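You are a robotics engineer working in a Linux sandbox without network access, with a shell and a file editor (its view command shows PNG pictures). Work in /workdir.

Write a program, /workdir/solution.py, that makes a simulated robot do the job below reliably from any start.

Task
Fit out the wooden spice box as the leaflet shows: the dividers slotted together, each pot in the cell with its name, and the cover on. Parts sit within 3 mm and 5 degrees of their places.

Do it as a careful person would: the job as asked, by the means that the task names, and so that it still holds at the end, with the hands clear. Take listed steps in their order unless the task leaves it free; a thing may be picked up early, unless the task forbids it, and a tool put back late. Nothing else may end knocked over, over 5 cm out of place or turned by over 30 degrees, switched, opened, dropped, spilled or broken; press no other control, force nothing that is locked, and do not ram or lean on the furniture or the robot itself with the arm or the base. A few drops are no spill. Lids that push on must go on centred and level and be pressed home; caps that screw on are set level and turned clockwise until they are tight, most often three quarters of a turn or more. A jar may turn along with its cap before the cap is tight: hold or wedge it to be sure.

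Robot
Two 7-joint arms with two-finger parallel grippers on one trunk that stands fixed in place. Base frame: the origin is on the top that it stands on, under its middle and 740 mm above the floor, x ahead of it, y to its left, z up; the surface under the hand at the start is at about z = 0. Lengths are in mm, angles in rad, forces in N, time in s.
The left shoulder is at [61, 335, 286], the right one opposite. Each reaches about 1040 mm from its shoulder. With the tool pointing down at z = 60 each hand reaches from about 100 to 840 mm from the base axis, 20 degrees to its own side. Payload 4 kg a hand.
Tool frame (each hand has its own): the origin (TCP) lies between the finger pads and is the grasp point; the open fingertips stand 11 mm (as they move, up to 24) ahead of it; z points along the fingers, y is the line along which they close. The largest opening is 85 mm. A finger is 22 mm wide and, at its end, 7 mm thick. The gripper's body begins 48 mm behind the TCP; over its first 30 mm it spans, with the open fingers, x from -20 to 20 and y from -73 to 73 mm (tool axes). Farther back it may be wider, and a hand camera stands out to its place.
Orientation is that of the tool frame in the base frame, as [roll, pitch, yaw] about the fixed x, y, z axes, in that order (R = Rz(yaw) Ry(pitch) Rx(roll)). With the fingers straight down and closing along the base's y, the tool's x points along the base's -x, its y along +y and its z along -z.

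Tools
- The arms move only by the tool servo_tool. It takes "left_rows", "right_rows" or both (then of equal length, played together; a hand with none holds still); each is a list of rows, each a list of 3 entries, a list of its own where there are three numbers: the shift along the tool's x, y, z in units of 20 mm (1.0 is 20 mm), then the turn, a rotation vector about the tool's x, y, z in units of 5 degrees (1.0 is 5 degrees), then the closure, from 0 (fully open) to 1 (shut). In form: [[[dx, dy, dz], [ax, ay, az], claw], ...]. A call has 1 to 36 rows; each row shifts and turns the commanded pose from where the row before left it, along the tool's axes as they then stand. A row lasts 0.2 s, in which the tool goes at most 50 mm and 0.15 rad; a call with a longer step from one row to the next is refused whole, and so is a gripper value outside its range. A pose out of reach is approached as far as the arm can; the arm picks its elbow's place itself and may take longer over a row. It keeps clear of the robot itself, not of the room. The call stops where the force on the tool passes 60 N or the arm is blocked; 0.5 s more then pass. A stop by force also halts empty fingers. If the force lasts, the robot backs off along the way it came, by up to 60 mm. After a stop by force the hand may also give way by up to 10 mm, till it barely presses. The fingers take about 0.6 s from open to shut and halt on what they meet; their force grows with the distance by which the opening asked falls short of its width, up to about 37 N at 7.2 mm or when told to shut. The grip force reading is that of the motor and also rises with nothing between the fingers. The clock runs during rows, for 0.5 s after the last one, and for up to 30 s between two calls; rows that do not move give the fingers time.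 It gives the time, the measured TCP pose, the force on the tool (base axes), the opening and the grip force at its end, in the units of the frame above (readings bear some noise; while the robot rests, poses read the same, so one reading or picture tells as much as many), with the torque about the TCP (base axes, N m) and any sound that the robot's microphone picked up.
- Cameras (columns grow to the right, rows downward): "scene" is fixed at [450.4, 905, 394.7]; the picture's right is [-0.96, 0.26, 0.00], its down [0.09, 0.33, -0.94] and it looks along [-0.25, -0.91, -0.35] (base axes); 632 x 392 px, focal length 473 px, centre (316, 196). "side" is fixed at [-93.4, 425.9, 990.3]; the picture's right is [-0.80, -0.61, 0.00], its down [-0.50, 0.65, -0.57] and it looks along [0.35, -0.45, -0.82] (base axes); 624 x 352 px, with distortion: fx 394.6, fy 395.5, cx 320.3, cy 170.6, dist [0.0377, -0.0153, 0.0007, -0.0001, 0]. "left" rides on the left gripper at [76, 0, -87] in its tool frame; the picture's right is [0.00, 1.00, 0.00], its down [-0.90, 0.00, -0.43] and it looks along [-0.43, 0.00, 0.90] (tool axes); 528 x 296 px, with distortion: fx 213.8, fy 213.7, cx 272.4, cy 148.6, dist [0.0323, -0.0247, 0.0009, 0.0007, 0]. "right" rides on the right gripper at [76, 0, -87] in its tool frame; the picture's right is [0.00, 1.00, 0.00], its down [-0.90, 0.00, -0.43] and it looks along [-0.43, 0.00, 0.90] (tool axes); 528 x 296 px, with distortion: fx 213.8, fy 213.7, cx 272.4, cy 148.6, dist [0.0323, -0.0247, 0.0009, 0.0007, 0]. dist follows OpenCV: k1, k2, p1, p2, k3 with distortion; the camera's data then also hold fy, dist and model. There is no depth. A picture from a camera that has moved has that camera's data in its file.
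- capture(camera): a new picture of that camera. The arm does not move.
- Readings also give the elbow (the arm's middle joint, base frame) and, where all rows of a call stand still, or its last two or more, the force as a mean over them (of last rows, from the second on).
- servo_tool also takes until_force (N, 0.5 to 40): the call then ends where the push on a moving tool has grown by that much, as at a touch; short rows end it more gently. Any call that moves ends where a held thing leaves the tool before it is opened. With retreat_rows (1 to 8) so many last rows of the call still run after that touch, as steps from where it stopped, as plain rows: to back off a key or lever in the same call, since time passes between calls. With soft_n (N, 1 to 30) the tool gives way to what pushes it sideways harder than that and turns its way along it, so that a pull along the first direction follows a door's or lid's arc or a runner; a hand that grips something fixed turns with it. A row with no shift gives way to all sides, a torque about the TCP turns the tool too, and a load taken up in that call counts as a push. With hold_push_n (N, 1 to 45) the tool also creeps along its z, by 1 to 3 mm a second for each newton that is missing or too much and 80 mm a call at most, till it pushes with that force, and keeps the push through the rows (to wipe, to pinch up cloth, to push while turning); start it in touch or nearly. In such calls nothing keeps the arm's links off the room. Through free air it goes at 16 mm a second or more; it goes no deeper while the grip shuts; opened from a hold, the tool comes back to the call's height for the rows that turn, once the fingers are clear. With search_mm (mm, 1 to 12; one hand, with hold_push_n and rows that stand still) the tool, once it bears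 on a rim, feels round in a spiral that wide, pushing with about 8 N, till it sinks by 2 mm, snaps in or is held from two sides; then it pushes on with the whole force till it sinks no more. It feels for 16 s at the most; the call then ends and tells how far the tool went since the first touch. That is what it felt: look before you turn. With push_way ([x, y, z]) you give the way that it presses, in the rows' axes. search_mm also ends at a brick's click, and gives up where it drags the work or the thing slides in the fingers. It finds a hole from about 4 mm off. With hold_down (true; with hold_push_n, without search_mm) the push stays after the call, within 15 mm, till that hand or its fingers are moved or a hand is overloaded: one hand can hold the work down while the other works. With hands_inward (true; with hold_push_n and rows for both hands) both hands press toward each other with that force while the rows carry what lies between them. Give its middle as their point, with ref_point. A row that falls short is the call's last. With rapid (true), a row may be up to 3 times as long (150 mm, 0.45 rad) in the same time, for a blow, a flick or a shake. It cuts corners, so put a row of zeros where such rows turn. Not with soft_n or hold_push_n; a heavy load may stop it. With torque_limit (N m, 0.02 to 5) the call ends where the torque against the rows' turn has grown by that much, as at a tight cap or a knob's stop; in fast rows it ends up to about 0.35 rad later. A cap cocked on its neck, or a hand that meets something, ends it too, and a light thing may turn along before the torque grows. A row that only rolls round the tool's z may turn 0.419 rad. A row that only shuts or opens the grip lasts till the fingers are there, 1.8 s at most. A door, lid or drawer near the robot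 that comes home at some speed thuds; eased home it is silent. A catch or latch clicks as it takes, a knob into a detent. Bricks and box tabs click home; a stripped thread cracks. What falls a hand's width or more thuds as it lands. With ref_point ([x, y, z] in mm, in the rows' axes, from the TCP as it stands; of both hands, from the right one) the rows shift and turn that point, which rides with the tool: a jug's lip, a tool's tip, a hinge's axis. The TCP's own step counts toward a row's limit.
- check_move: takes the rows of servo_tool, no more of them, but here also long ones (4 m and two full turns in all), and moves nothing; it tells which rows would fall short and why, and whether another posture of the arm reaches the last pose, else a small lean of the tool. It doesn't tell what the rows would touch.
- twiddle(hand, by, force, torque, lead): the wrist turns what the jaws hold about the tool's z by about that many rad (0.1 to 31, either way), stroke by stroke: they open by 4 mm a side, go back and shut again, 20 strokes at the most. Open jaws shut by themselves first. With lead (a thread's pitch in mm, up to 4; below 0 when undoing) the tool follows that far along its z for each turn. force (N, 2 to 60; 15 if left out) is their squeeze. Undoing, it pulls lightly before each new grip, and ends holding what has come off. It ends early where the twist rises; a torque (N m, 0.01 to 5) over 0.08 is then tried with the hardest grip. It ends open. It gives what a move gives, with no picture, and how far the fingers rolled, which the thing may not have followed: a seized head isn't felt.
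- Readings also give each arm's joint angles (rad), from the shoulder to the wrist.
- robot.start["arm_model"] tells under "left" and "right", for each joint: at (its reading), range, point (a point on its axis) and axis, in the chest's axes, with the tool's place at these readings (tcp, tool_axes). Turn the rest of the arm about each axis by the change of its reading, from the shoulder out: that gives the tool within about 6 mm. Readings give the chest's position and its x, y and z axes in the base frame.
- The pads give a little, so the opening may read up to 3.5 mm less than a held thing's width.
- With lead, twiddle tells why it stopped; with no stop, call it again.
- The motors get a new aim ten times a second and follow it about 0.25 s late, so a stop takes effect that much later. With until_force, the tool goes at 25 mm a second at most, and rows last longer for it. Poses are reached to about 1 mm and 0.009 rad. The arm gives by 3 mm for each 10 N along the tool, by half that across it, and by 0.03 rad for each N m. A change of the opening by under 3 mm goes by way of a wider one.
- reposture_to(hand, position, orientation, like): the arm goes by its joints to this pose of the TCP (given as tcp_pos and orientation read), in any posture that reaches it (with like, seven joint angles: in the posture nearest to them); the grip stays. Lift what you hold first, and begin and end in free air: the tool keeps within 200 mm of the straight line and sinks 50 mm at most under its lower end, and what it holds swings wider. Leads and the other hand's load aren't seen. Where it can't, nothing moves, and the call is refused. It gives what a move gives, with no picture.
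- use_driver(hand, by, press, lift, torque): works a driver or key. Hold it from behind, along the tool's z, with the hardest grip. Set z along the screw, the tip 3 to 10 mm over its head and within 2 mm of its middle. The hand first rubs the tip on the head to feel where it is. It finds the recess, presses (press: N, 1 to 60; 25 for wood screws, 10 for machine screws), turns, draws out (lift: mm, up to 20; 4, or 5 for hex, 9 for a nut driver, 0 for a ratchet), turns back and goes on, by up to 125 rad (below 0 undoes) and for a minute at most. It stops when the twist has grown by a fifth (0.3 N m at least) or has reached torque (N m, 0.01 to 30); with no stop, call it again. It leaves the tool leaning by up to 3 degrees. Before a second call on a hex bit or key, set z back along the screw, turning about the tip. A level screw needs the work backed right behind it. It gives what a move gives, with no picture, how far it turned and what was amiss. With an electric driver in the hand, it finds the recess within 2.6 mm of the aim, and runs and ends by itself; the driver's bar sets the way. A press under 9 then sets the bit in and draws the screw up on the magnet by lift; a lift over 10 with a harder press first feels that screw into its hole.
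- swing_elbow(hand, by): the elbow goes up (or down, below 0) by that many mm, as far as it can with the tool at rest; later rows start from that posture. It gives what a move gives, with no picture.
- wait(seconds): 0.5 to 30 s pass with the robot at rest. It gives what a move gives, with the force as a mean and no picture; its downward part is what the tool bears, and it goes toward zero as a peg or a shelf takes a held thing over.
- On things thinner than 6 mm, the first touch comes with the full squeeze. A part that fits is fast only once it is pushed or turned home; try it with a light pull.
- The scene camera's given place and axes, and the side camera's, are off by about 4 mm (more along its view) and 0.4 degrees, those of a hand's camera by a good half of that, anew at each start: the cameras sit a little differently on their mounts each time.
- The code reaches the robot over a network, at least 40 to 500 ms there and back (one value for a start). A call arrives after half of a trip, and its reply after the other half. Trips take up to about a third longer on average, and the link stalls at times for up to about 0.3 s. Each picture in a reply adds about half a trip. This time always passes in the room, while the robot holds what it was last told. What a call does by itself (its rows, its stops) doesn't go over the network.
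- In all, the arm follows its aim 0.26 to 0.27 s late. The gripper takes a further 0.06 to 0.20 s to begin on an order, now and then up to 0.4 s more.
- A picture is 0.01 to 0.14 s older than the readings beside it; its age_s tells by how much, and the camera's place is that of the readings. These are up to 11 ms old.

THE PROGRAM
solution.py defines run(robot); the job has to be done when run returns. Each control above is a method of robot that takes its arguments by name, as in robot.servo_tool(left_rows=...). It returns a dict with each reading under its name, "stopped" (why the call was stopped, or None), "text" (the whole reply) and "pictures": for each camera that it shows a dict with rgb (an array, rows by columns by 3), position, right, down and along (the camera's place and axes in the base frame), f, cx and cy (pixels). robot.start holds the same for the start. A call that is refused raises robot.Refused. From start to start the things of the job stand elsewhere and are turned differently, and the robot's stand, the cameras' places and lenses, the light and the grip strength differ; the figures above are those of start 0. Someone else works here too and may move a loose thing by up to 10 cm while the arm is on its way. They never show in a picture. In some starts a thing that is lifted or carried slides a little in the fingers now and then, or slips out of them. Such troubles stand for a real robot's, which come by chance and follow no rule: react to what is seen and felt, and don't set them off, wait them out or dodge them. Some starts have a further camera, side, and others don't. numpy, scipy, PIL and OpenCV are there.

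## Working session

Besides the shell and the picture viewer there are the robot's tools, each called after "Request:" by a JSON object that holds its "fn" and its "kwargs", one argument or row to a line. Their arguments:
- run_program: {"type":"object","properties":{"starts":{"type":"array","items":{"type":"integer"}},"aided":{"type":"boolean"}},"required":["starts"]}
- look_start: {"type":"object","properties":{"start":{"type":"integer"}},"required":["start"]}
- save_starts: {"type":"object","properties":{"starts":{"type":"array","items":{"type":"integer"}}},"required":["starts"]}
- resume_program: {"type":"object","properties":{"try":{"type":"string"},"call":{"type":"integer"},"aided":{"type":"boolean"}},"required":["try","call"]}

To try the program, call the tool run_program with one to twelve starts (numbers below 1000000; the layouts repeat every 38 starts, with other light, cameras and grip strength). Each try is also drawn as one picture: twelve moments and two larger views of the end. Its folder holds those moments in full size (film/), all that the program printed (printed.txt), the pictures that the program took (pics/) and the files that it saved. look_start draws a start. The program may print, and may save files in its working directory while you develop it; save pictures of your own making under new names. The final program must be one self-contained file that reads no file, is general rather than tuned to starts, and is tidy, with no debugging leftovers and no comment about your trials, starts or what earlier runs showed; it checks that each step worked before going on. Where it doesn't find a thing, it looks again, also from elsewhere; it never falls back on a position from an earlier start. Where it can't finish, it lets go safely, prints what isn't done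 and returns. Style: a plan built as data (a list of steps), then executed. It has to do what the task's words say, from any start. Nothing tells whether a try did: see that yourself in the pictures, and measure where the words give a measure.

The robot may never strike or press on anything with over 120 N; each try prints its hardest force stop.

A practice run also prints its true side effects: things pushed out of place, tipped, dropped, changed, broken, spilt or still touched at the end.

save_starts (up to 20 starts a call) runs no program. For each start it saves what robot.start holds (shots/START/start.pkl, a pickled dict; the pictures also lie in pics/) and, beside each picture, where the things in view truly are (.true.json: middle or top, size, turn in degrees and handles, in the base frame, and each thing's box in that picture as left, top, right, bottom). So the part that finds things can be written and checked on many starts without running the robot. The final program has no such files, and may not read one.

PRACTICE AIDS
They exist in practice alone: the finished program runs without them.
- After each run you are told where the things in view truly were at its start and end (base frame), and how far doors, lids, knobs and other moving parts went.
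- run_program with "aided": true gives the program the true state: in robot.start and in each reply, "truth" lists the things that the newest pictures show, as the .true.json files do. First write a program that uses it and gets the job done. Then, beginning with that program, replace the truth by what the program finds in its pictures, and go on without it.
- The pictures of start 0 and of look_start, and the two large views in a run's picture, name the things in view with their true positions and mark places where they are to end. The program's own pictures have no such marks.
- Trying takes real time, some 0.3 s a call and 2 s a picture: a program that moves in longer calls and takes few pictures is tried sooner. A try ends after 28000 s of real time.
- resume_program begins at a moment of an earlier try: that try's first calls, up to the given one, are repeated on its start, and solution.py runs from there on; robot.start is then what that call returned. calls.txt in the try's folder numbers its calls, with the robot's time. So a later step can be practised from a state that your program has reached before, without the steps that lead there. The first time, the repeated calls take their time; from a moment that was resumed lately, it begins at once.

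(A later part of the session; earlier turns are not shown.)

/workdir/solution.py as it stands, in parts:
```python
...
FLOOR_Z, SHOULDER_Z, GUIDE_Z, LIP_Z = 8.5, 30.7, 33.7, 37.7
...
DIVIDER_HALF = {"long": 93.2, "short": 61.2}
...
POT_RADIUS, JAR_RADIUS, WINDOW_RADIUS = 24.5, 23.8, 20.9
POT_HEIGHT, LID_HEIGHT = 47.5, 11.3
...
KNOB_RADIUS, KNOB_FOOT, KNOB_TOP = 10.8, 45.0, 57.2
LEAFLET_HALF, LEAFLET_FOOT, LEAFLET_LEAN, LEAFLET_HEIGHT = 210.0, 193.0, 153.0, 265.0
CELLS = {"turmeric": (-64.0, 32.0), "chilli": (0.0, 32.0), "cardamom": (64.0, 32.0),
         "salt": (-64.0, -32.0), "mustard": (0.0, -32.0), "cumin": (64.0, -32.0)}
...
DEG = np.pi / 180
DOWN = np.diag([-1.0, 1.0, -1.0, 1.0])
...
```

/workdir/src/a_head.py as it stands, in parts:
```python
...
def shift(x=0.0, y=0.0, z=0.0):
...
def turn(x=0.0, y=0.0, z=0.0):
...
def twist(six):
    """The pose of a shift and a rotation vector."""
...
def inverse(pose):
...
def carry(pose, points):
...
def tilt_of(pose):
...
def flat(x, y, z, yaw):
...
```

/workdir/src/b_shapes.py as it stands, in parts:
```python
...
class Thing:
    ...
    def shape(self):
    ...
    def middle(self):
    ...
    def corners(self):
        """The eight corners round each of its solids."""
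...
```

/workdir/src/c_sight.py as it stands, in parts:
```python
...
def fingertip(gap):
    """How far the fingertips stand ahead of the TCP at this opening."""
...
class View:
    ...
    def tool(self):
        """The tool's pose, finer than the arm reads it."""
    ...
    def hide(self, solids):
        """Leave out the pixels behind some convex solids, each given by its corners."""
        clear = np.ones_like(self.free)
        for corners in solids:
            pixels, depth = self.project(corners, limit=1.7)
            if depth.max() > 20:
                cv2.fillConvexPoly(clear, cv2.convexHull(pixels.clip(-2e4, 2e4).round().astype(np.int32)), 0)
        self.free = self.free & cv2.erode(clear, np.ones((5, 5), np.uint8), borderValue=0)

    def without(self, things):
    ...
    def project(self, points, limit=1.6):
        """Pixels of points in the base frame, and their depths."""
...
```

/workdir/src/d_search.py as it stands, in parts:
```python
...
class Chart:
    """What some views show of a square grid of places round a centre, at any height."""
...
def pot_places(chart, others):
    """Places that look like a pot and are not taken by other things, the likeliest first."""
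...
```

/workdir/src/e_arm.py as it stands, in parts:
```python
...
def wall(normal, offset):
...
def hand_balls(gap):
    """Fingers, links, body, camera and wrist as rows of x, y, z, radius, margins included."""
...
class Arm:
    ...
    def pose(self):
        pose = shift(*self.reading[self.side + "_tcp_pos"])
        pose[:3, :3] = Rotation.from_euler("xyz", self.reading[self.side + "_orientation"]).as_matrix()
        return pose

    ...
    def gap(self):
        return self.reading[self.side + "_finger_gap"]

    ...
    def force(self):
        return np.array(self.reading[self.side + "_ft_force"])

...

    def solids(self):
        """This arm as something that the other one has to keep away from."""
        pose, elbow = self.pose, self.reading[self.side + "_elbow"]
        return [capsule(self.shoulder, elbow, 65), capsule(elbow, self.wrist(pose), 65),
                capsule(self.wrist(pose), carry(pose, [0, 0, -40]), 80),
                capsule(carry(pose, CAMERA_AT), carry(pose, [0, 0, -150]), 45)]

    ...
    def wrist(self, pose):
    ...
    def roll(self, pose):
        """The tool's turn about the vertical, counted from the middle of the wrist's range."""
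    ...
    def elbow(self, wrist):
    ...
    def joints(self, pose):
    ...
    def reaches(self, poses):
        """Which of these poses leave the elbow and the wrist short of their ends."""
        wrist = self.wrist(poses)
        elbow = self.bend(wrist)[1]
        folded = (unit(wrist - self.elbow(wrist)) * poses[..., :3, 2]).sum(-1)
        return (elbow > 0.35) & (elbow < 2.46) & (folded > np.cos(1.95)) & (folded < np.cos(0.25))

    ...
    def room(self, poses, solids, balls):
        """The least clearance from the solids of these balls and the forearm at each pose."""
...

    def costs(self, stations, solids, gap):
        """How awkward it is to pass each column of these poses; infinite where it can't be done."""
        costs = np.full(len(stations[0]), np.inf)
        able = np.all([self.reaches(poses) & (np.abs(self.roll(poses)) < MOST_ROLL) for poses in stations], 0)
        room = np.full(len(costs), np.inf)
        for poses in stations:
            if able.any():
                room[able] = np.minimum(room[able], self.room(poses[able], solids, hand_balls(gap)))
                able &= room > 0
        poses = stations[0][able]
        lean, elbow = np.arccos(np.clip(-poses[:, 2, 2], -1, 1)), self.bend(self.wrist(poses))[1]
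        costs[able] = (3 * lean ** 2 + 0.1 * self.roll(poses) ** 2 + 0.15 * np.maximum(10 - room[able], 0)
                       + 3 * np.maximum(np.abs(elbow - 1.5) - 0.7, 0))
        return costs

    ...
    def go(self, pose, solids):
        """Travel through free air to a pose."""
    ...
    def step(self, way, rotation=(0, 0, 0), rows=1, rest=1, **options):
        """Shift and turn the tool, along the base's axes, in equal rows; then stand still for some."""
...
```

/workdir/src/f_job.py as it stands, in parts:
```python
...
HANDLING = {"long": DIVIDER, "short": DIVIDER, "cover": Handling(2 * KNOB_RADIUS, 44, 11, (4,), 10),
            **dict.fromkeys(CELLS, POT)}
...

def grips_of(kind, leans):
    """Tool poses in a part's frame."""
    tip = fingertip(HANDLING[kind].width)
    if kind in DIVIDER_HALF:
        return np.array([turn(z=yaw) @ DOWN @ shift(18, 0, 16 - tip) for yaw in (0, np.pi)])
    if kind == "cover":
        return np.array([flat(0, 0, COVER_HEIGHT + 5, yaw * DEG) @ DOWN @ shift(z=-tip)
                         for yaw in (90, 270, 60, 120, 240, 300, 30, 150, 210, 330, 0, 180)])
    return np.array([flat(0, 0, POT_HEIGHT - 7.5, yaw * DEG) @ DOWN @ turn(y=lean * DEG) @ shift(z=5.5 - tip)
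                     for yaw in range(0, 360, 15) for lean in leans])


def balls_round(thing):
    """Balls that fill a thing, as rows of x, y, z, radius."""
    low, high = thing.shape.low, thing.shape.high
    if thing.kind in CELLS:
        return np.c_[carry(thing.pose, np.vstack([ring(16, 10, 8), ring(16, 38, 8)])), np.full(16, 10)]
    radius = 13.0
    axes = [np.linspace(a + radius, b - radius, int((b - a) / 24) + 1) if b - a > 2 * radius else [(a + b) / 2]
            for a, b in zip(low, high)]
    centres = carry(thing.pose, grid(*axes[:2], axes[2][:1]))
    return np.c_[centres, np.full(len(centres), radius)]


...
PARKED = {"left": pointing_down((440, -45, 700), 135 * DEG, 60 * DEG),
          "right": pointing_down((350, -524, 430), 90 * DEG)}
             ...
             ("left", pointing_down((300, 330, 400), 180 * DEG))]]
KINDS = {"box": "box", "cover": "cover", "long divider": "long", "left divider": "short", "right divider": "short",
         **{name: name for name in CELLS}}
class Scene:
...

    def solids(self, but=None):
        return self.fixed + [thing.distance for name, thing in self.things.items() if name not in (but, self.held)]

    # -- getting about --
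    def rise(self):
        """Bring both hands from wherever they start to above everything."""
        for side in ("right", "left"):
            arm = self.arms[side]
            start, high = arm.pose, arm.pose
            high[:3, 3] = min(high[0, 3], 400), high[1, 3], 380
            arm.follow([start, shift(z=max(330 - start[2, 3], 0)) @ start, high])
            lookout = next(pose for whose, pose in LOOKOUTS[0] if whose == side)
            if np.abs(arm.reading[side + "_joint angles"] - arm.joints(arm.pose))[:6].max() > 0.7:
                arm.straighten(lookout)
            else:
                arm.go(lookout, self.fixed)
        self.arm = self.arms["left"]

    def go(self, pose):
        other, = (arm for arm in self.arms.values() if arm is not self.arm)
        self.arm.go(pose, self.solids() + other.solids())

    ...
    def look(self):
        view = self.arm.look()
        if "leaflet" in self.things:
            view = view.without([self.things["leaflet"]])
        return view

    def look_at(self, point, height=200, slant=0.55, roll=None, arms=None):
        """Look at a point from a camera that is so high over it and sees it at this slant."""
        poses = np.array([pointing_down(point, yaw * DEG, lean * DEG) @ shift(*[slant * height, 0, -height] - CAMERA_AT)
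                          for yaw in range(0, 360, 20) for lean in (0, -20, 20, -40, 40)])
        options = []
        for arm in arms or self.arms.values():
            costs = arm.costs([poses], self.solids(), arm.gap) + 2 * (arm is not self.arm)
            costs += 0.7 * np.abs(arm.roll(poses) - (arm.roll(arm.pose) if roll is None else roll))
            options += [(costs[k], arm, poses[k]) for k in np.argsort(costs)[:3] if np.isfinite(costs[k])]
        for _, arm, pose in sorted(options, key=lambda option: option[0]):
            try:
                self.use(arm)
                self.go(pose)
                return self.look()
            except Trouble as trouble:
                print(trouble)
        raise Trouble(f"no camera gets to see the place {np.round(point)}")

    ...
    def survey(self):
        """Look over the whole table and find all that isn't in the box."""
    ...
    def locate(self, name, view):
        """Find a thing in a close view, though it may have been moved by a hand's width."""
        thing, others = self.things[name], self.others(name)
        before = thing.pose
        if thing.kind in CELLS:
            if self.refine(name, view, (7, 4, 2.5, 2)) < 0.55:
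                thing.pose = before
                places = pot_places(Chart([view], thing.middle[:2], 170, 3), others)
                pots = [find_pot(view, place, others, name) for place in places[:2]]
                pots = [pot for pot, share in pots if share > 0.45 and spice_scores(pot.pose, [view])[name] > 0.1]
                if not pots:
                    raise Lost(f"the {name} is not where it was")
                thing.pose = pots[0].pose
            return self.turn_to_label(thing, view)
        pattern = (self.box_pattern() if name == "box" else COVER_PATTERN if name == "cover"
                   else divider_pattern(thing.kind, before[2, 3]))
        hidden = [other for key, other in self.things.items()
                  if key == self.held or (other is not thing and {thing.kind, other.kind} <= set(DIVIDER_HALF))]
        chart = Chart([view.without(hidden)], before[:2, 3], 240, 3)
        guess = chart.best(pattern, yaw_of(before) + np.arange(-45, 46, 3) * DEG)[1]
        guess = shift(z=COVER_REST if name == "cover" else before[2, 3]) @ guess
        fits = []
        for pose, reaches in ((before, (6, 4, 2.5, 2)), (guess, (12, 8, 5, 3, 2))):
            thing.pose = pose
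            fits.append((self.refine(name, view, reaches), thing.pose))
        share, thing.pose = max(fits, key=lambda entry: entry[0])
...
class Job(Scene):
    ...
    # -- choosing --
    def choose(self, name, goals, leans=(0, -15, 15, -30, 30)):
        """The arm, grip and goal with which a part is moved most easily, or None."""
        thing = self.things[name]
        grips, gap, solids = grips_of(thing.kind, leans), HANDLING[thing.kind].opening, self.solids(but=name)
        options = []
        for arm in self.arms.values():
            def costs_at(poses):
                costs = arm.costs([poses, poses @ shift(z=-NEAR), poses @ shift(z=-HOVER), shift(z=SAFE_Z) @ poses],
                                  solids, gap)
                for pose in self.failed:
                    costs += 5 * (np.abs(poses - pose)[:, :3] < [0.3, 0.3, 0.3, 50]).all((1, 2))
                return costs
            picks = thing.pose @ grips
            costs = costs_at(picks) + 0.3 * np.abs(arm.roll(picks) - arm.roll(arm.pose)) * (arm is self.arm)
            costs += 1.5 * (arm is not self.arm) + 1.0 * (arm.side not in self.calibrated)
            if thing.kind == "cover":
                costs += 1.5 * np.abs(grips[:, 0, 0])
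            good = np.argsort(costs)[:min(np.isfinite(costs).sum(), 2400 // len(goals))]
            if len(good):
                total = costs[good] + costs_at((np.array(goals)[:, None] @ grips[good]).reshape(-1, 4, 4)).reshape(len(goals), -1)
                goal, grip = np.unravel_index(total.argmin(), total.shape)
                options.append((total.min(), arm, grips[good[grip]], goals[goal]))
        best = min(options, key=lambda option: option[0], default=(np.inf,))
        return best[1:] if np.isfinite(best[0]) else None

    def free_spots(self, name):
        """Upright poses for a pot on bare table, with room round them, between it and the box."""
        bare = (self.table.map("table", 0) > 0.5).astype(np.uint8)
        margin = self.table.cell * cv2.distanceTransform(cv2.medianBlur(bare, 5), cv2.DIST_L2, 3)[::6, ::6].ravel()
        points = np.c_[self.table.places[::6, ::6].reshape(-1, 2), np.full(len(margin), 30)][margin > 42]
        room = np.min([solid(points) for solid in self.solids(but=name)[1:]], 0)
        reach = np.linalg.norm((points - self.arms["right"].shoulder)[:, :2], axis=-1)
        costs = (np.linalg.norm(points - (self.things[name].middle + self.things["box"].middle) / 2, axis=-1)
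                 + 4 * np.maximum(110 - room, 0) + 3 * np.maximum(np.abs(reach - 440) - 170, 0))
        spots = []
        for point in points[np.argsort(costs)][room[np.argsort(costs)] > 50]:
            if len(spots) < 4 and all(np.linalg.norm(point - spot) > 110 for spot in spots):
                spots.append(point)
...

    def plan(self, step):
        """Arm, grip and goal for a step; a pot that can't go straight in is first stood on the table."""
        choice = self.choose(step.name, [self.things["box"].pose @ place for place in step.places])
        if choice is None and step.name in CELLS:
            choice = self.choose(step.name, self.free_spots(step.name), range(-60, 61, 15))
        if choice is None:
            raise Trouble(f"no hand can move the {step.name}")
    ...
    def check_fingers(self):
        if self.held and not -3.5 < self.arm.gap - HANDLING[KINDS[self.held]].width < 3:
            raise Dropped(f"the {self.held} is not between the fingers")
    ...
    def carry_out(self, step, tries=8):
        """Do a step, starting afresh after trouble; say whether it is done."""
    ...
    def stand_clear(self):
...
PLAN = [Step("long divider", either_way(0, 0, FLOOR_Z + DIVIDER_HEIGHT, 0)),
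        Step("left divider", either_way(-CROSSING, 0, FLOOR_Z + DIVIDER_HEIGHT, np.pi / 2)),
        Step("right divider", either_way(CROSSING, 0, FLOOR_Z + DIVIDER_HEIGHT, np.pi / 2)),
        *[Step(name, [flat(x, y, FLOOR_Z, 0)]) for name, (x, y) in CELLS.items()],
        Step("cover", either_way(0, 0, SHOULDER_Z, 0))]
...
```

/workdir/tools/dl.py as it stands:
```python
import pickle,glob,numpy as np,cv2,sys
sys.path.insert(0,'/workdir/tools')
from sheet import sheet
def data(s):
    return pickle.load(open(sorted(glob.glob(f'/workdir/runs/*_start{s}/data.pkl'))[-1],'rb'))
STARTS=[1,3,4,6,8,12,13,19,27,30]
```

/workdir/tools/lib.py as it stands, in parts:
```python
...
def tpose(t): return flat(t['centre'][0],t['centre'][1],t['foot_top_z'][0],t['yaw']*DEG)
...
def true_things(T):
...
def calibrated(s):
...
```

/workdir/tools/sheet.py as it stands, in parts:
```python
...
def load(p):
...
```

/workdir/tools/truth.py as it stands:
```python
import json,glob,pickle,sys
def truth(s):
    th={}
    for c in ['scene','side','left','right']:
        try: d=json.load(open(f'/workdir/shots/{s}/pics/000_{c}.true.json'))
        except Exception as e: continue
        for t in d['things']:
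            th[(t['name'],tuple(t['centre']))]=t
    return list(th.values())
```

```bash
cd /workdir && python3 - <<'E'
s=open('src/c_sight.py').read()
s=s.replace('''            pixels, depth = self.project(corners, limit=1.7)
            if depth.max() > 20:
                cv2.fillConvexPoly(clear, cv2.convexHull(pixels.clip(-2e4, 2e4).round().astype(np.int32)), 0)
''','''            between = np.linspace(corners[:, None], corners[None], 12).reshape(-1, 3)
            pixels, depth = self.project(between, limit=1.7)
            if depth.max() > 10:
                cv2.fillConvexPoly(clear, cv2.convexHull(pixels[depth > 10].round().astype(np.int32)), 0)
''')
open('src/c_sight.py','w').write(s)
s=open('src/f_job.py').read()
s=s.replace('''        view = self.arm.look()
        if "leaflet" in self.things:
            view = view.without([self.things["leaflet"]])
        return view
''','''        return self.arm.look()
''')
s=s.replace('pot_places(Chart([view], thing.middle[:2], 170, 3), others)','pot_places(Chart([view.without([self.things["leaflet"]])], thing.middle[:2], 170, 3), others)')
s=s.replace('if key == self.held or (other','if key in (self.held, "leaflet") or (other')
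open('src/f_job.py','w').write(s)
E
cat > tools/dry.py <<'E'
from lib import *
from truth import truth
import time,types,sys
class Fake:
    class Refused(Exception): pass
    def __init__(s,st):
        s.start=st; s.r=dict(st); s.job=None; s.rows=0; s.calls=0; s.pics=0; s.minroom=1e9
    def servo_tool(s,left_rows=None,right_rows=None,until_force=None):
        side='left' if left_rows else 'right'; a=s.job.arms[side]; a.reading=s.r; P=a.pose; stop=None; rows=left_rows or right_rows
        assert len(rows)<=36; s.rows+=len(rows); s.calls+=1
        for d,w,c in rows:
            d=np.array(d)*20; w=np.array(w)*5*DEG; assert np.linalg.norm(d)<=50 and np.linalg.norm(w)<=.15,(d,w)
            P=P@twist(np.r_[d,w]); j=s.job
            if until_force and j.held and (P[:3,:3]@d)[2]<0:
                t=j.things[j.held]; foot=carry(P@j.grip,[0,0,t.shape.low[2]]); inb=np.linalg.norm(foot[:2]-j.things['box'].pose[:2,3])<90
                if foot[2]<((SHOULDER_Z if t.kind=='cover' else FLOOR_Z) if inb else 0): stop='force'; break
        r=dict(s.r); r[side+'_tcp_pos']=P[:3,3]; r[side+'_orientation']=Rotation.from_matrix(P[:3,:3]).as_euler('xyz'); r['stopped']=stop
        r[side+'_elbow']=a.elbow(a.wrist(P)); r[side+'_finger_gap']=max(85*(1-c),s.width if c==1 else 0); r[side+'_ft_force']=[0,0,0]; r[side+'_joint angles']=a.joints(P); s.r=r
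        return r
    def reposture_to(s,hand,position,orientation,like):
        a=s.job.arms[hand]; r=dict(s.r); r[hand+'_tcp_pos']=position; r[hand+'_orientation']=orientation; s.r=a.reading=r; r[hand+'_elbow']=a.elbow(a.wrist(a.pose)); return r
class Dry(Job):
    def look(s): s.robot.pics+=1; return types.SimpleNamespace(tool=s.arm.pose)
    def locate(s,n,v): s.robot.width=HANDLING[KINDS[n]].width if n!='box' else getattr(s.robot,'width',0)
    def refine(s,*a): return 1
    def turn_to_label(s,*a): pass
    def check_hold(s,v): s.things[s.held].pose=v.tool@s.grip
    def calibrate(s):
        for h,sl,ro in ((200,.3,-1.5),(200,.75,0),(140,.35,0),(180,.3,1.5)): s.look_at(s.things['box'].middle,h,sl,ro,[s.arm])
        s.calibrated.add(s.arm.side)
    def take_stock(s,views):
        if s.things: return
        T=s.T; sh=iter(['left divider','right divider']); rng=s.rng
        L=[t for t in T if 'leaflet' in t['name']][0]; F=tpose(L)@shift(y=-96.5); s.things['leaflet']=Thing('leaflet',F@turn(x=-LEAFLET_LEAN))
        a=round((L['yaw']+90)/45)*45*DEG; w=np.array([np.cos(a),np.sin(a),0]); s.fixed.append(wall(w,w@F[:3,3]+200))
        for t in true_things(T):
            n={'long':'long divider'}.get(t.kind,t.kind) if t.kind!='short' else next(sh)
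            if t.kind in CELLS and t.t['tilt']: t.pose=flat(*t.t['centre'],rng.uniform(0,6.3))@turn(y=t.t['tilt']*DEG)@shift(z=-POT_HEIGHT/2)
            elif t.kind in CELLS: t.pose=t.pose@turn(z=rng.uniform(0,6.3))
            s.things[n]=t
        C=Chart([],(450,-60),(540,740),4); P=np.dstack([C.places,np.zeros(C.places.shape[:2])]); ok=(P@w<w@F[:3,3]+200)&(P@w>w@F[:3,3]-600)
        for t in T:
            l=np.abs(carry(inverse(tpose(t)),P)); ok&=~((l[...,0]<t['size'][0]/2)&(l[...,1]<t['size'][1]/2))
        C.maps['table',0]=ok*1.; s.table=C
        for n in CELLS: s.look_at(s.things[n].middle)
    def pick_up(s,step):
        g=super().pick_up(step); lean=np.degrees(np.arccos(-s.arm.pose[2,2]))
        s.log.append(step.name[:4]+':'+s.arm.side[0]+('/%d'%lean if lean>3 else '')); return g
    def set_aside(s,g): s.log[-1]+='*'; super().set_aside(g)
import builtins
for n in map(int,sys.argv[1:]):
    R=Fake(pickle.load(open(f'/workdir/shots/{n%38}/start.pkl','rb'))); J=Dry(R); R.job=J; J.T=truth(n%38); J.rng=np.random.default_rng(n); J.log=[]; t0=time.time()
    J.rise(); ok=all(J.carry_out(st) for st in PLAN); J.stand_clear()
    print(n,'OK' if ok else 'FAIL',' '.join(J.log),'| %ds %d calls %d pics cpu %.0f'%(R.rows*.2+R.calls*.8,R.calls,R.pics,time.time()-t0),flush=True)
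E
cd tools; export OMP_NUM_THREADS=1; (python3 dry.py $(seq 0 2 37) > ../tmp/d0.txt 2>&1 & python3 dry.py $(seq 1 2 37) > ../tmp/d1.txt 2>&1; wait); cat ../tmp/d0.txt ../tmp/d1.txt | uniq -c | cut -c1-220
```

```text
      1 0 OK long:l left:l righ:l turm:r chil:r card:r/14 salt:r must:l/15 cumi:l cove:l | 369s 163 calls 78 pics cpu 5
      1 /workdir/tools/dry.py:47: RuntimeWarning: invalid value encountered in arccos
      1   g=super().pick_up(step); lean=np.degrees(np.arccos(-s.arm.pose[2,2]))
      1 2 OK long:l left:l righ:l turm:r chil:r card:r salt:r/14 must:r cumi:r cove:r | 365s 162 calls 78 pics cpu 6
      8 chilli: no hand can move the chilli
      1 4 FAIL long:r left:r righ:r turm:r/15 | 187s 78 calls 38 pics cpu 3
      8 cardamom: no hand can move the cardamom
      1 6 FAIL long:l left:l righ:l turm:l chil:r/10 | 235s 97 calls 48 pics cpu 5
      1 8 OK long:r left:r righ:r turm:r chil:r card:r salt:r must:r/14 cumi:r cove:r | 355s 156 calls 74 pics cpu 5
      1 chilli: the left arm has no clear way
      1 10 OK long:l left:l righ:l turm:l chil:l/14* chil:l/14 card:l/14 salt:l must:r cumi:r cove:r | 396s 175 calls 82 pics cpu 6
      1 12 OK long:l left:l righ:l turm:l/15 chil:r/14 card:r salt:r/18 must:r/45* must:r/14 cumi:r cove:r | 395s 174 calls 82 pics cpu 6
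      1 14 OK long:l left:l righ:l turm:l/29 chil:l/29 card:r/14 salt:r/14 must:r/17 cumi:r cove:r | 391s 164 calls 78 pics cpu 6
      1 16 OK long:l left:l righ:l turm:r chil:r/5 card:r/14 salt:r must:r cumi:r/15 cove:r | 378s 163 calls 78 pics cpu 6
      1 18 OK long:l left:l righ:l turm:l/29 chil:r card:r salt:l must:l/14 cumi:l/14 cove:l | 374s 163 calls 78 pics cpu 5
      1 20 OK long:r left:r righ:r turm:r chil:r/14 card:r salt:r must:r cumi:r cove:r | 351s 156 calls 74 pics cpu 5
      1 22 OK long:l left:l righ:l turm:l chil:r card:r salt:r must:r cumi:r cove:r | 375s 162 calls 78 pics cpu 6
      1 24 OK long:l left:l righ:l turm:l/30 chil:r card:r salt:r/15 must:r/14 cumi:l cove:l | 373s 163 calls 78 pics cpu 6
      1 26 OK long:l left:l righ:l turm:l/29 chil:r card:r salt:r must:l cumi:r/15 cove:r | 386s 165 calls 78 pics cpu 5
      1 28 OK long:l left:l righ:l turm:l/30 chil:r card:r salt:l must:r cumi:r/13 cove:r | 377s 164 calls 78 pics cpu 5
      1 30 OK long:r left:r righ:r turm:r/15 chil:r/17 card:r salt:r must:r cumi:r/15 cove:r | 350s 156 calls 74 pics cpu 5
      8 long divider: no hand can move the long divider
      1 32 FAIL  | 43s 16 calls 10 pics cpu 1
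      1 34 OK long:l left:l righ:l turm:l/15 chil:l card:l/29 salt:r/14 must:r cumi:r/15 cove:r | 368s 163 calls 78 pics cpu 5
      1 36 OK long:l left:l righ:l turm:r chil:r card:r salt:r must:r/15 cumi:r cove:r | 375s 163 calls 78 pics cpu 5
      1 /workdir/tools/dry.py:47: RuntimeWarning: invalid value encountered in arccos
      1   g=super().pick_up(step); lean=np.degrees(np.arccos(-s.arm.pose[2,2]))
      1 1 OK long:l left:l righ:l turm:r chil:l card:l/14 salt:r/17 must:r cumi:r cove:r | 398s 167 calls 78 pics cpu 5
      8 long divider: no hand can move the long divider
      1 3 FAIL  | 43s 16 calls 10 pics cpu 1
      1 5 OK long:l left:l righ:l turm:r chil:r/15 card:r salt:r must:r cumi:r cove:r | 375s 163 calls 78 pics cpu 5
      1 7 OK long:l left:l righ:l turm:l/15 chil:l/29 card:l/14 salt:r must:r cumi:r cove:r | 368s 164 calls 78 pics cpu 5
      8 left divider: no hand can move the left divider
      1 9 FAIL long:l | 88s 36 calls 20 pics cpu 1
      1 11 OK long:l left:l righ:l turm:r chil:r/15 card:r salt:r/15 must:r cumi:l cove:l | 382s 164 calls 78 pics cpu 5
      8 long divider: no hand can move the long divider
      1 13 FAIL  | 41s 16 calls 10 pics cpu 1
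      1 15 OK long:l left:l righ:l turm:l chil:r/19 card:r/15 salt:r/15 must:r cumi:r cove:r | 369s 163 calls 78 pics cpu 5
      1 cardamom: the left arm has no clear way
      1 17 OK long:l left:l righ:l turm:l/29 chil:l/18 card:l/29* card:r salt:r/15 must:r cumi:r cove:r | 408s 177 calls 82 pics cpu 7
      8 left divider: no hand can move the left divider
      1 19 FAIL long:l | 100s 37 calls 20 pics cpu 1
      1 21 OK long:l left:l righ:l turm:l/29 chil:r card:r/15 salt:r must:r cumi:l cove:l | 391s 166 calls 78 pics cpu 6
      1 23 OK long:l left:l righ:l turm:l chil:r card:r salt:r/28 must:r/14 cumi:r/14 cove:r | 373s 163 calls 78 pics cpu 6
      1 25 OK long:l left:l righ:l turm:l/29 chil:r card:r salt:r/15 must:r cumi:r/19 cove:r | 373s 164 calls 78 pics cpu 5
      8 long divider: no hand can move the long divider
      1 27 FAIL  | 38s 16 calls 10 pics cpu 1
      1 29 OK long:l left:l righ:l turm:r chil:r card:r salt:r must:r/15 cumi:l cove:l | 384s 164 calls 78 pics cpu 5
      1 31 OK long:l left:l righ:l turm:r/16 chil:r card:r salt:r/15 must:r cumi:r cove:r | 377s 163 calls 78 pics cpu 5
      1 33 OK long:r left:r righ:r turm:r chil:r card:r/17 salt:r must:r/14 cumi:r cove:r | 343s 156 calls 74 pics cpu 4
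      1 35 OK long:l left:l righ:l turm:l/15 chil:l card:r salt:r must:l cumi:l cove:r | 397s 168 calls 78 pics cpu 6
      1 37 OK long:r left:r righ:r turm:r/13 chil:r/15 card:r salt:r must:r cumi:r cove:r | 340s 156 calls 74 pics cpu 5
```

```bash
cd /workdir && python3 - <<'E'
s=open('src/f_job.py').read()
a=s.index('def grips_of'); b=s.index('def balls_round')
s=s[:a]+'''def grips_of(kind, leans):
    """Tool poses in a part's frame; the tool may lean about the line along which the fingers close."""
    grips = []
    for lean in np.array(leans) * DEG:
        if kind in DIVIDER_HALF:
            yaws, touch, beyond = (0, 180), (-18, 0, -9), 7 - 9 * abs(np.sin(lean))
        elif kind == "cover":
            yaws, touch, beyond = range(0, 360, 30), (0, 0, KNOB_TOP - 7), 10 - 9 * abs(np.sin(lean))
        else:
            yaws, touch, beyond = range(0, 360, 15), (0, 0, POT_HEIGHT / 2 + 16 * np.cos(lean)), 5.5
        grips += [turn(z=yaw * DEG) @ shift(*touch) @ DOWN @ turn(y=lean)
                  @ shift(z=beyond - fingertip(HANDLING[kind].width)) for yaw in yaws]
    return np.array(grips)


'''+s[b:]
s=s.replace('leans=(0, -15, 15, -30, 30)','leans=range(-30, 31, 10)')
s=s.replace('''    def free_spots(self, name):
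        """Upright poses for a pot on bare table''','''    def free_spots(self, name):
        """Level poses on bare table''')
s=s.replace('''        """Arm, grip and goal for a step; a pot that can't go straight in is first stood on the table."""''','''        """Arm, grip and goal for a step; a pot that can't go straight in is first stood or laid on the table."""''')
s=s.replace('''            choice = self.choose(step.name, self.free_spots(step.name), range(-60, 61, 15))
''','''            spots, lying = self.free_spots(step.name), shift(z=POT_RADIUS) @ turn(y=90 * DEG) @ shift(z=-POT_HEIGHT / 2)
            choice = (self.choose(step.name, spots, range(-60, 61, 15))
                      or self.choose(step.name, [spot @ lying for spot in spots], range(-150, 151, 15)))
''')
s=s.replace('-3.5 < self.arm.gap - HANDLING[KINDS[self.held]].width < 3:','0.4 < self.arm.gap / HANDLING[KINDS[self.held]].width < 1.8:')
s=s.replace('''            if thing.kind == "cover":
                costs += 1.5 * np.abs(grips[:, 0, 0])
''','''            costs += 1.5 * np.abs(grips[:, 1, 1]) * (thing.kind == "cover") + 2 * (name in CELLS and arm.side == "left")
''')
open('src/f_job.py','w').write(s)
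s=open('src/e_arm.py').read()
s=s.replace('3 * lean ** 2 + 0.1','8 * lean + 0.1').replace('(elbow < 2.46) & (folded > np.cos(1.95))','(elbow < 2.48) & (folded > np.cos(1.98))')
open('src/e_arm.py','w').write(s)
E
cat > tools/dryall.sh <<'E'
cd /workdir/tools; export OMP_NUM_THREADS=1; o=${1:-0}; (python3 -W ignore dry.py $(seq $o 2 $((o+37))) > ../tmp/d0.txt 2>&1 & python3 -W ignore dry.py $(seq $((o+1)) 2 $((o+37))) > ../tmp/d1.txt 2>&1; wait); cat ../tmp/d0.txt ../tmp/d1.txt | uniq -c | sed -E 's/ [a-z]+:[lr]\b( |$)/ /g; s/ [a-z]+:[lr]\b( |$)/ /g; s/ [a-z]+:[lr] / /g; s/\|.*//; s/  +/ /g' | grep -vE '^ 1 [0-9]+ OK *$'
E
bash tools/dryall.sh
```

```text
 1 0 OK must:l/9 
 1 2 OK must:r 
 7 chilli: no hand can move the chilli
 1 4 FAIL turm:r/20 chil:r* 
 7 cardamom: no hand can move the cardamom
 1 6 FAIL chil:r/10 card:r* 
 1 8 OK must:r/9 
 1 chilli: the left arm has no clear way
 1 10 OK chil:l/9* chil:l/9 
 1 12 OK turm:l/9 salt:r/18 must:r/59 
 1 14 OK must:r/17 
 1 16 OK must:r 
 1 18 OK must:r/10 cumi:r/4 
 1 20 OK chil:r/9 
 1 22 OK must:r 
 1 24 OK salt:r/9 must:r/14 
 1 26 OK must:l 
 1 28 OK must:r 
 1 30 OK turm:r/10 chil:r/17 
 5 cumin: the left arm has no clear way
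 1 32 OK long:r/9 left:r/9 must:r/9 cumi:l/10* cumi:l/10* cumi:r/29 
 1 chilli: the left arm has no clear way
 1 34 OK turm:l/7 salt:r/9 cumi:r/10 
 1 36 OK must:r 
 1 1 OK card:r/9 salt:r/16 
 1 3 OK long:r/10 left:r/10 salt:r/9 
 1 5 OK chil:r/9 
 1 7 OK card:r/10 
 1 9 OK left:l/9 cumi:l/9 
 1 11 OK chil:r/10 
 7 salt: no hand can move the salt
 1 13 FAIL long:l/9 left:r/9 card:r/10 salt:r/15* 
 1 15 OK chil:r/18 card:r/10 
 1 17 OK turm:r/9 chil:r/18 salt:r/9 
 1 turmeric: the left arm has no clear way
 2 cardamom: the left arm has no clear way
 8 cumin: the left arm has no clear way
 1 19 FAIL left:l/10 turm:l/21* turm:l/16 card:l/9* card:l/9* card:l/20 cumi:l/10* cumi:l/9* cumi:l/10* cumi:l/10* cumi:l/29* cumi:l/30* cumi:l/10* cumi:l/30* 
 1 21 OK must:r 
 1 23 OK salt:r/11 cumi:r/10 
 1 25 OK turm:r/9 salt:r/10 cumi:r/19 
 7 chilli: no hand can move the chilli
 1 27 FAIL long:r/10 left:r/10 chil:r/14* 
 1 29 OK must:r/10 
 1 31 OK turm:r/16 salt:r/9 
 1 33 OK card:r/17 must:r/20 
 1 35 OK turm:r/10 
 1 37 OK turm:r/13 chil:r/10 
```

```bash
cd /workdir && python3 - <<'E'
s=open('src/e_arm.py').read()
s=s.replace('''    def solids(self):
        """This arm as something that the other one has to keep away from."""
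        pose, elbow = self.pose, self.reading[self.side + "_elbow"]
''','''    def solids(self, pose=None):
        """This arm, as it stands or at a pose, as something that the other one has to keep away from."""
        elbow = self.reading[self.side + "_elbow"] if pose is None else self.elbow(self.wrist(pose))
        pose = self.pose if pose is None else pose
''')
open('src/e_arm.py','w').write(s)
s=open('src/f_job.py').read()
s=s.replace('''    def solids(self, but=None):
        return self.fixed + [thing.distance for name, thing in self.things.items() if name not in (but, self.held)]
''','''    def solids(self, but=None):
        return self.fixed + [thing.distance for name, thing in self.things.items() if name not in (but, self.held)]

    def partner(self, arm):
        return self.arms["left" if arm.side == "right" else "right"]

    def obstacles(self, arm, but=None):
        """What an arm has to avoid once the other one is parked."""
        return self.solids(but) + self.partner(arm).solids(PARKED[self.partner(arm).side])
''')
s=s.replace('''        other, = (arm for arm in self.arms.values() if arm is not self.arm)
        self.arm.go(pose, self.solids() + other.solids())''','''        self.arm.go(pose, self.solids() + self.partner(self.arm).solids())''')
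s=s.replace('arm.costs([poses], self.solids(), arm.gap)','arm.costs([poses], self.obstacles(arm), arm.gap)')
s=s.replace('''        grips, gap, solids = grips_of(thing.kind, leans), HANDLING[thing.kind].opening, self.solids(but=name)
''','''        grips, gap = grips_of(thing.kind, leans), HANDLING[thing.kind].opening
''').replace('''                                  solids, gap)''','''                                  self.obstacles(arm, but=name), gap)''')
open('src/f_job.py','w').write(s)
s=open('tools/dry.py').read()
s=s.replace("inb=np.linalg","foot[2]-=POT_RADIUS*np.sin(tilt_of(P@j.grip))*(t.kind in CELLS); inb=np.linalg")
open('tools/dry.py','w').write(s)
E
bash tools/dryall.sh | grep -E 'FAIL|\*|:.* [a-z]+ |/[2-9][0-9]'; bash tools/dryall.sh 38 | grep -E 'FAIL|\*|:.* [a-z]+ |/[2-9][0-9]'
```

```text
 7 chilli: the right arm has no clear way
 1 4 FAIL turm:r/20 chil:r* 
 1 6 FAIL chil:r/10 card:r* card:r* card:r* card:r* card:r* card:r* card:r* card:r* 
 1 12 OK turm:l/9 salt:r/19 must:r/59 
 1 32 OK long:r/9 left:r/9 must:r/9 cumi:l/20 
 1 13 FAIL long:l/9 left:r/9 card:r/10 salt:r/15* salt:r* salt:r* salt:r* salt:r* salt:r* salt:r* salt:r* 
 1 cardamom: the left arm has no clear way
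 1 19 OK left:l/10 turm:l/16 card:l/19* card:l/19 cumi:l/20 
 1 27 FAIL long:r/10 left:r/10 chil:r/14* chil:r* chil:r* chil:r* chil:r* chil:r* chil:r* chil:r* 
 1 33 OK card:r/17 must:r/20 
 7 chilli: the right arm has no clear way
 1 42 FAIL turm:r/19 chil:r* 
 1 44 OK chil:r/9 card:r/44* salt:r/10 must:r/15 
 1 50 OK turm:l/9 salt:r/19 must:r/30* 
 1 56 OK must:r/9 cumi:r/24 
 1 cumin: the left arm has no clear way
 1 70 OK long:r/9 left:r/9 must:r/9 cumi:l/10* cumi:l/20 
 1 72 OK turm:r/38 salt:r/10 cumi:r/9 
 7 chilli: the left arm has no clear way
 1 41 OK long:r/10 left:r/10 chil:l* chil:l/9* chil:l/9 salt:r/9 
 8 salt: the left arm has no clear way
 1 51 FAIL long:l/9 left:r/9 salt:l/45** salt:l/45** salt:l/44** salt:l/44** salt:l/44** salt:l/44** salt:l/44** salt:l/44** 
 1 cumin: the left arm has no clear way
 1 57 OK left:l/10 turm:r/6 card:r/20 cumi:l/10* cumi:l/20 
 1 65 FAIL long:r/9 left:r/10 chil:r/29* chil:r/15* chil:r* chil:r* chil:r* chil:r* chil:r* chil:r* 
```

```bash
cd /workdir && cat > tools/dry2.py <<'E'
import sys; sys.argv=sys.argv[:1]
from dry import *
R=Fake(pickle.load(open(f'/workdir/shots/13/start.pkl','rb'))); J=Dry(R); R.job=J; J.T=truth(13); J.rng=np.random.default_rng(0); J.log=[]
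J.rise(); J.survey(); a=J.arms['right']
print([p[:2,3] for p in J.free_spots('salt')[::12]])
for way in range(0,360,45):
    J.things['salt'].pose=flat(300,-650,POT_RADIUS,way*DEG)@turn(y=90*DEG)@shift(z=-POT_HEIGHT/2); o=[]
    for lean in(-60,-45,-30,30,45,60):
      for P in J.things['salt'].pose@grips_of('salt',[lean])[[0,12]]:
        if P[2,2]>0: continue
        st=np.array([P,P@shift(z=-NEAR),P@shift(z=-HOVER),shift(z=SAFE_Z)@P])
        o.append('%d:%s r%.1f room%.0f'%(lean,''.join(map(str,a.reaches(st)*1)),a.roll(P),a.room(st,J.obstacles(a,'salt'),hand_balls(58)).min()))
    print(way,J.choose('salt',J.free_spots('salt'),range(-60,61,15)) is not None,' | '.join(o))
E
cd tools; python3 -W ignore dry2.py
```

```text
[array([ 270., -536.]), array([ 150., -584.]), array([ 390., -584.]), array([  30., -608.])]
0 True -60:1111 r-2.5 room5 | -45:1111 r-2.6 room-80 | -30:1101 r-2.6 room-150 | 30:1101 r0.5 room-150 | 45:1111 r0.6 room-80 | 60:1111 r0.7 room5
45 True -60:1111 r-1.8 room5 | -45:1111 r-2.0 room3 | -30:1111 r-2.1 room-38 | 30:1111 r1.0 room-38 | 45:1111 r1.1 room0 | 60:1111 r1.3 room5
90 True -60:1111 r-1.0 room5 | -45:0000 r-1.3 room3 | -30:1000 r-1.5 room2 | 30:1000 r1.7 room-37 | 45:0000 r1.9 room0 | 60:1111 r2.1 room5
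135 False -60:0000 r0.2 room5 | -45:0000 r0.3 room-7 | -30:0000 r0.5 room-67 | 30:0000 r-2.6 room-67 | 45:0000 r-2.8 room-7 | 60:0000 r-2.9 room5
180 True -60:1111 r1.4 room5 | -45:1111 r1.6 room3 | -30:1111 r1.7 room2 | 30:1111 r-1.4 room-37 | 45:1111 r-1.6 room0 | 60:1111 r-1.8 room5
225 True -60:1111 r2.1 room5 | -45:1111 r2.2 room3 | -30:1111 r2.3 room2 | 30:1111 r-0.8 room-37 | 45:1111 r-0.9 room0 | 60:1111 r-1.1 room5
270 True -60:1111 r2.7 room5 | -45:1111 r2.7 room3 | -30:1000 r2.8 room2 | 30:1000 r-0.4 room-37 | 45:1111 r-0.4 room0 | 60:1111 r-0.5 room5
315 True -60:1111 r-3.0 room5 | -45:1101 r-3.1 room3 | -30:0000 r-3.1 room-38 | 30:0000 r0.1 room-38 | 45:1101 r0.1 room0 | 60:1111 r0.1 room5
```

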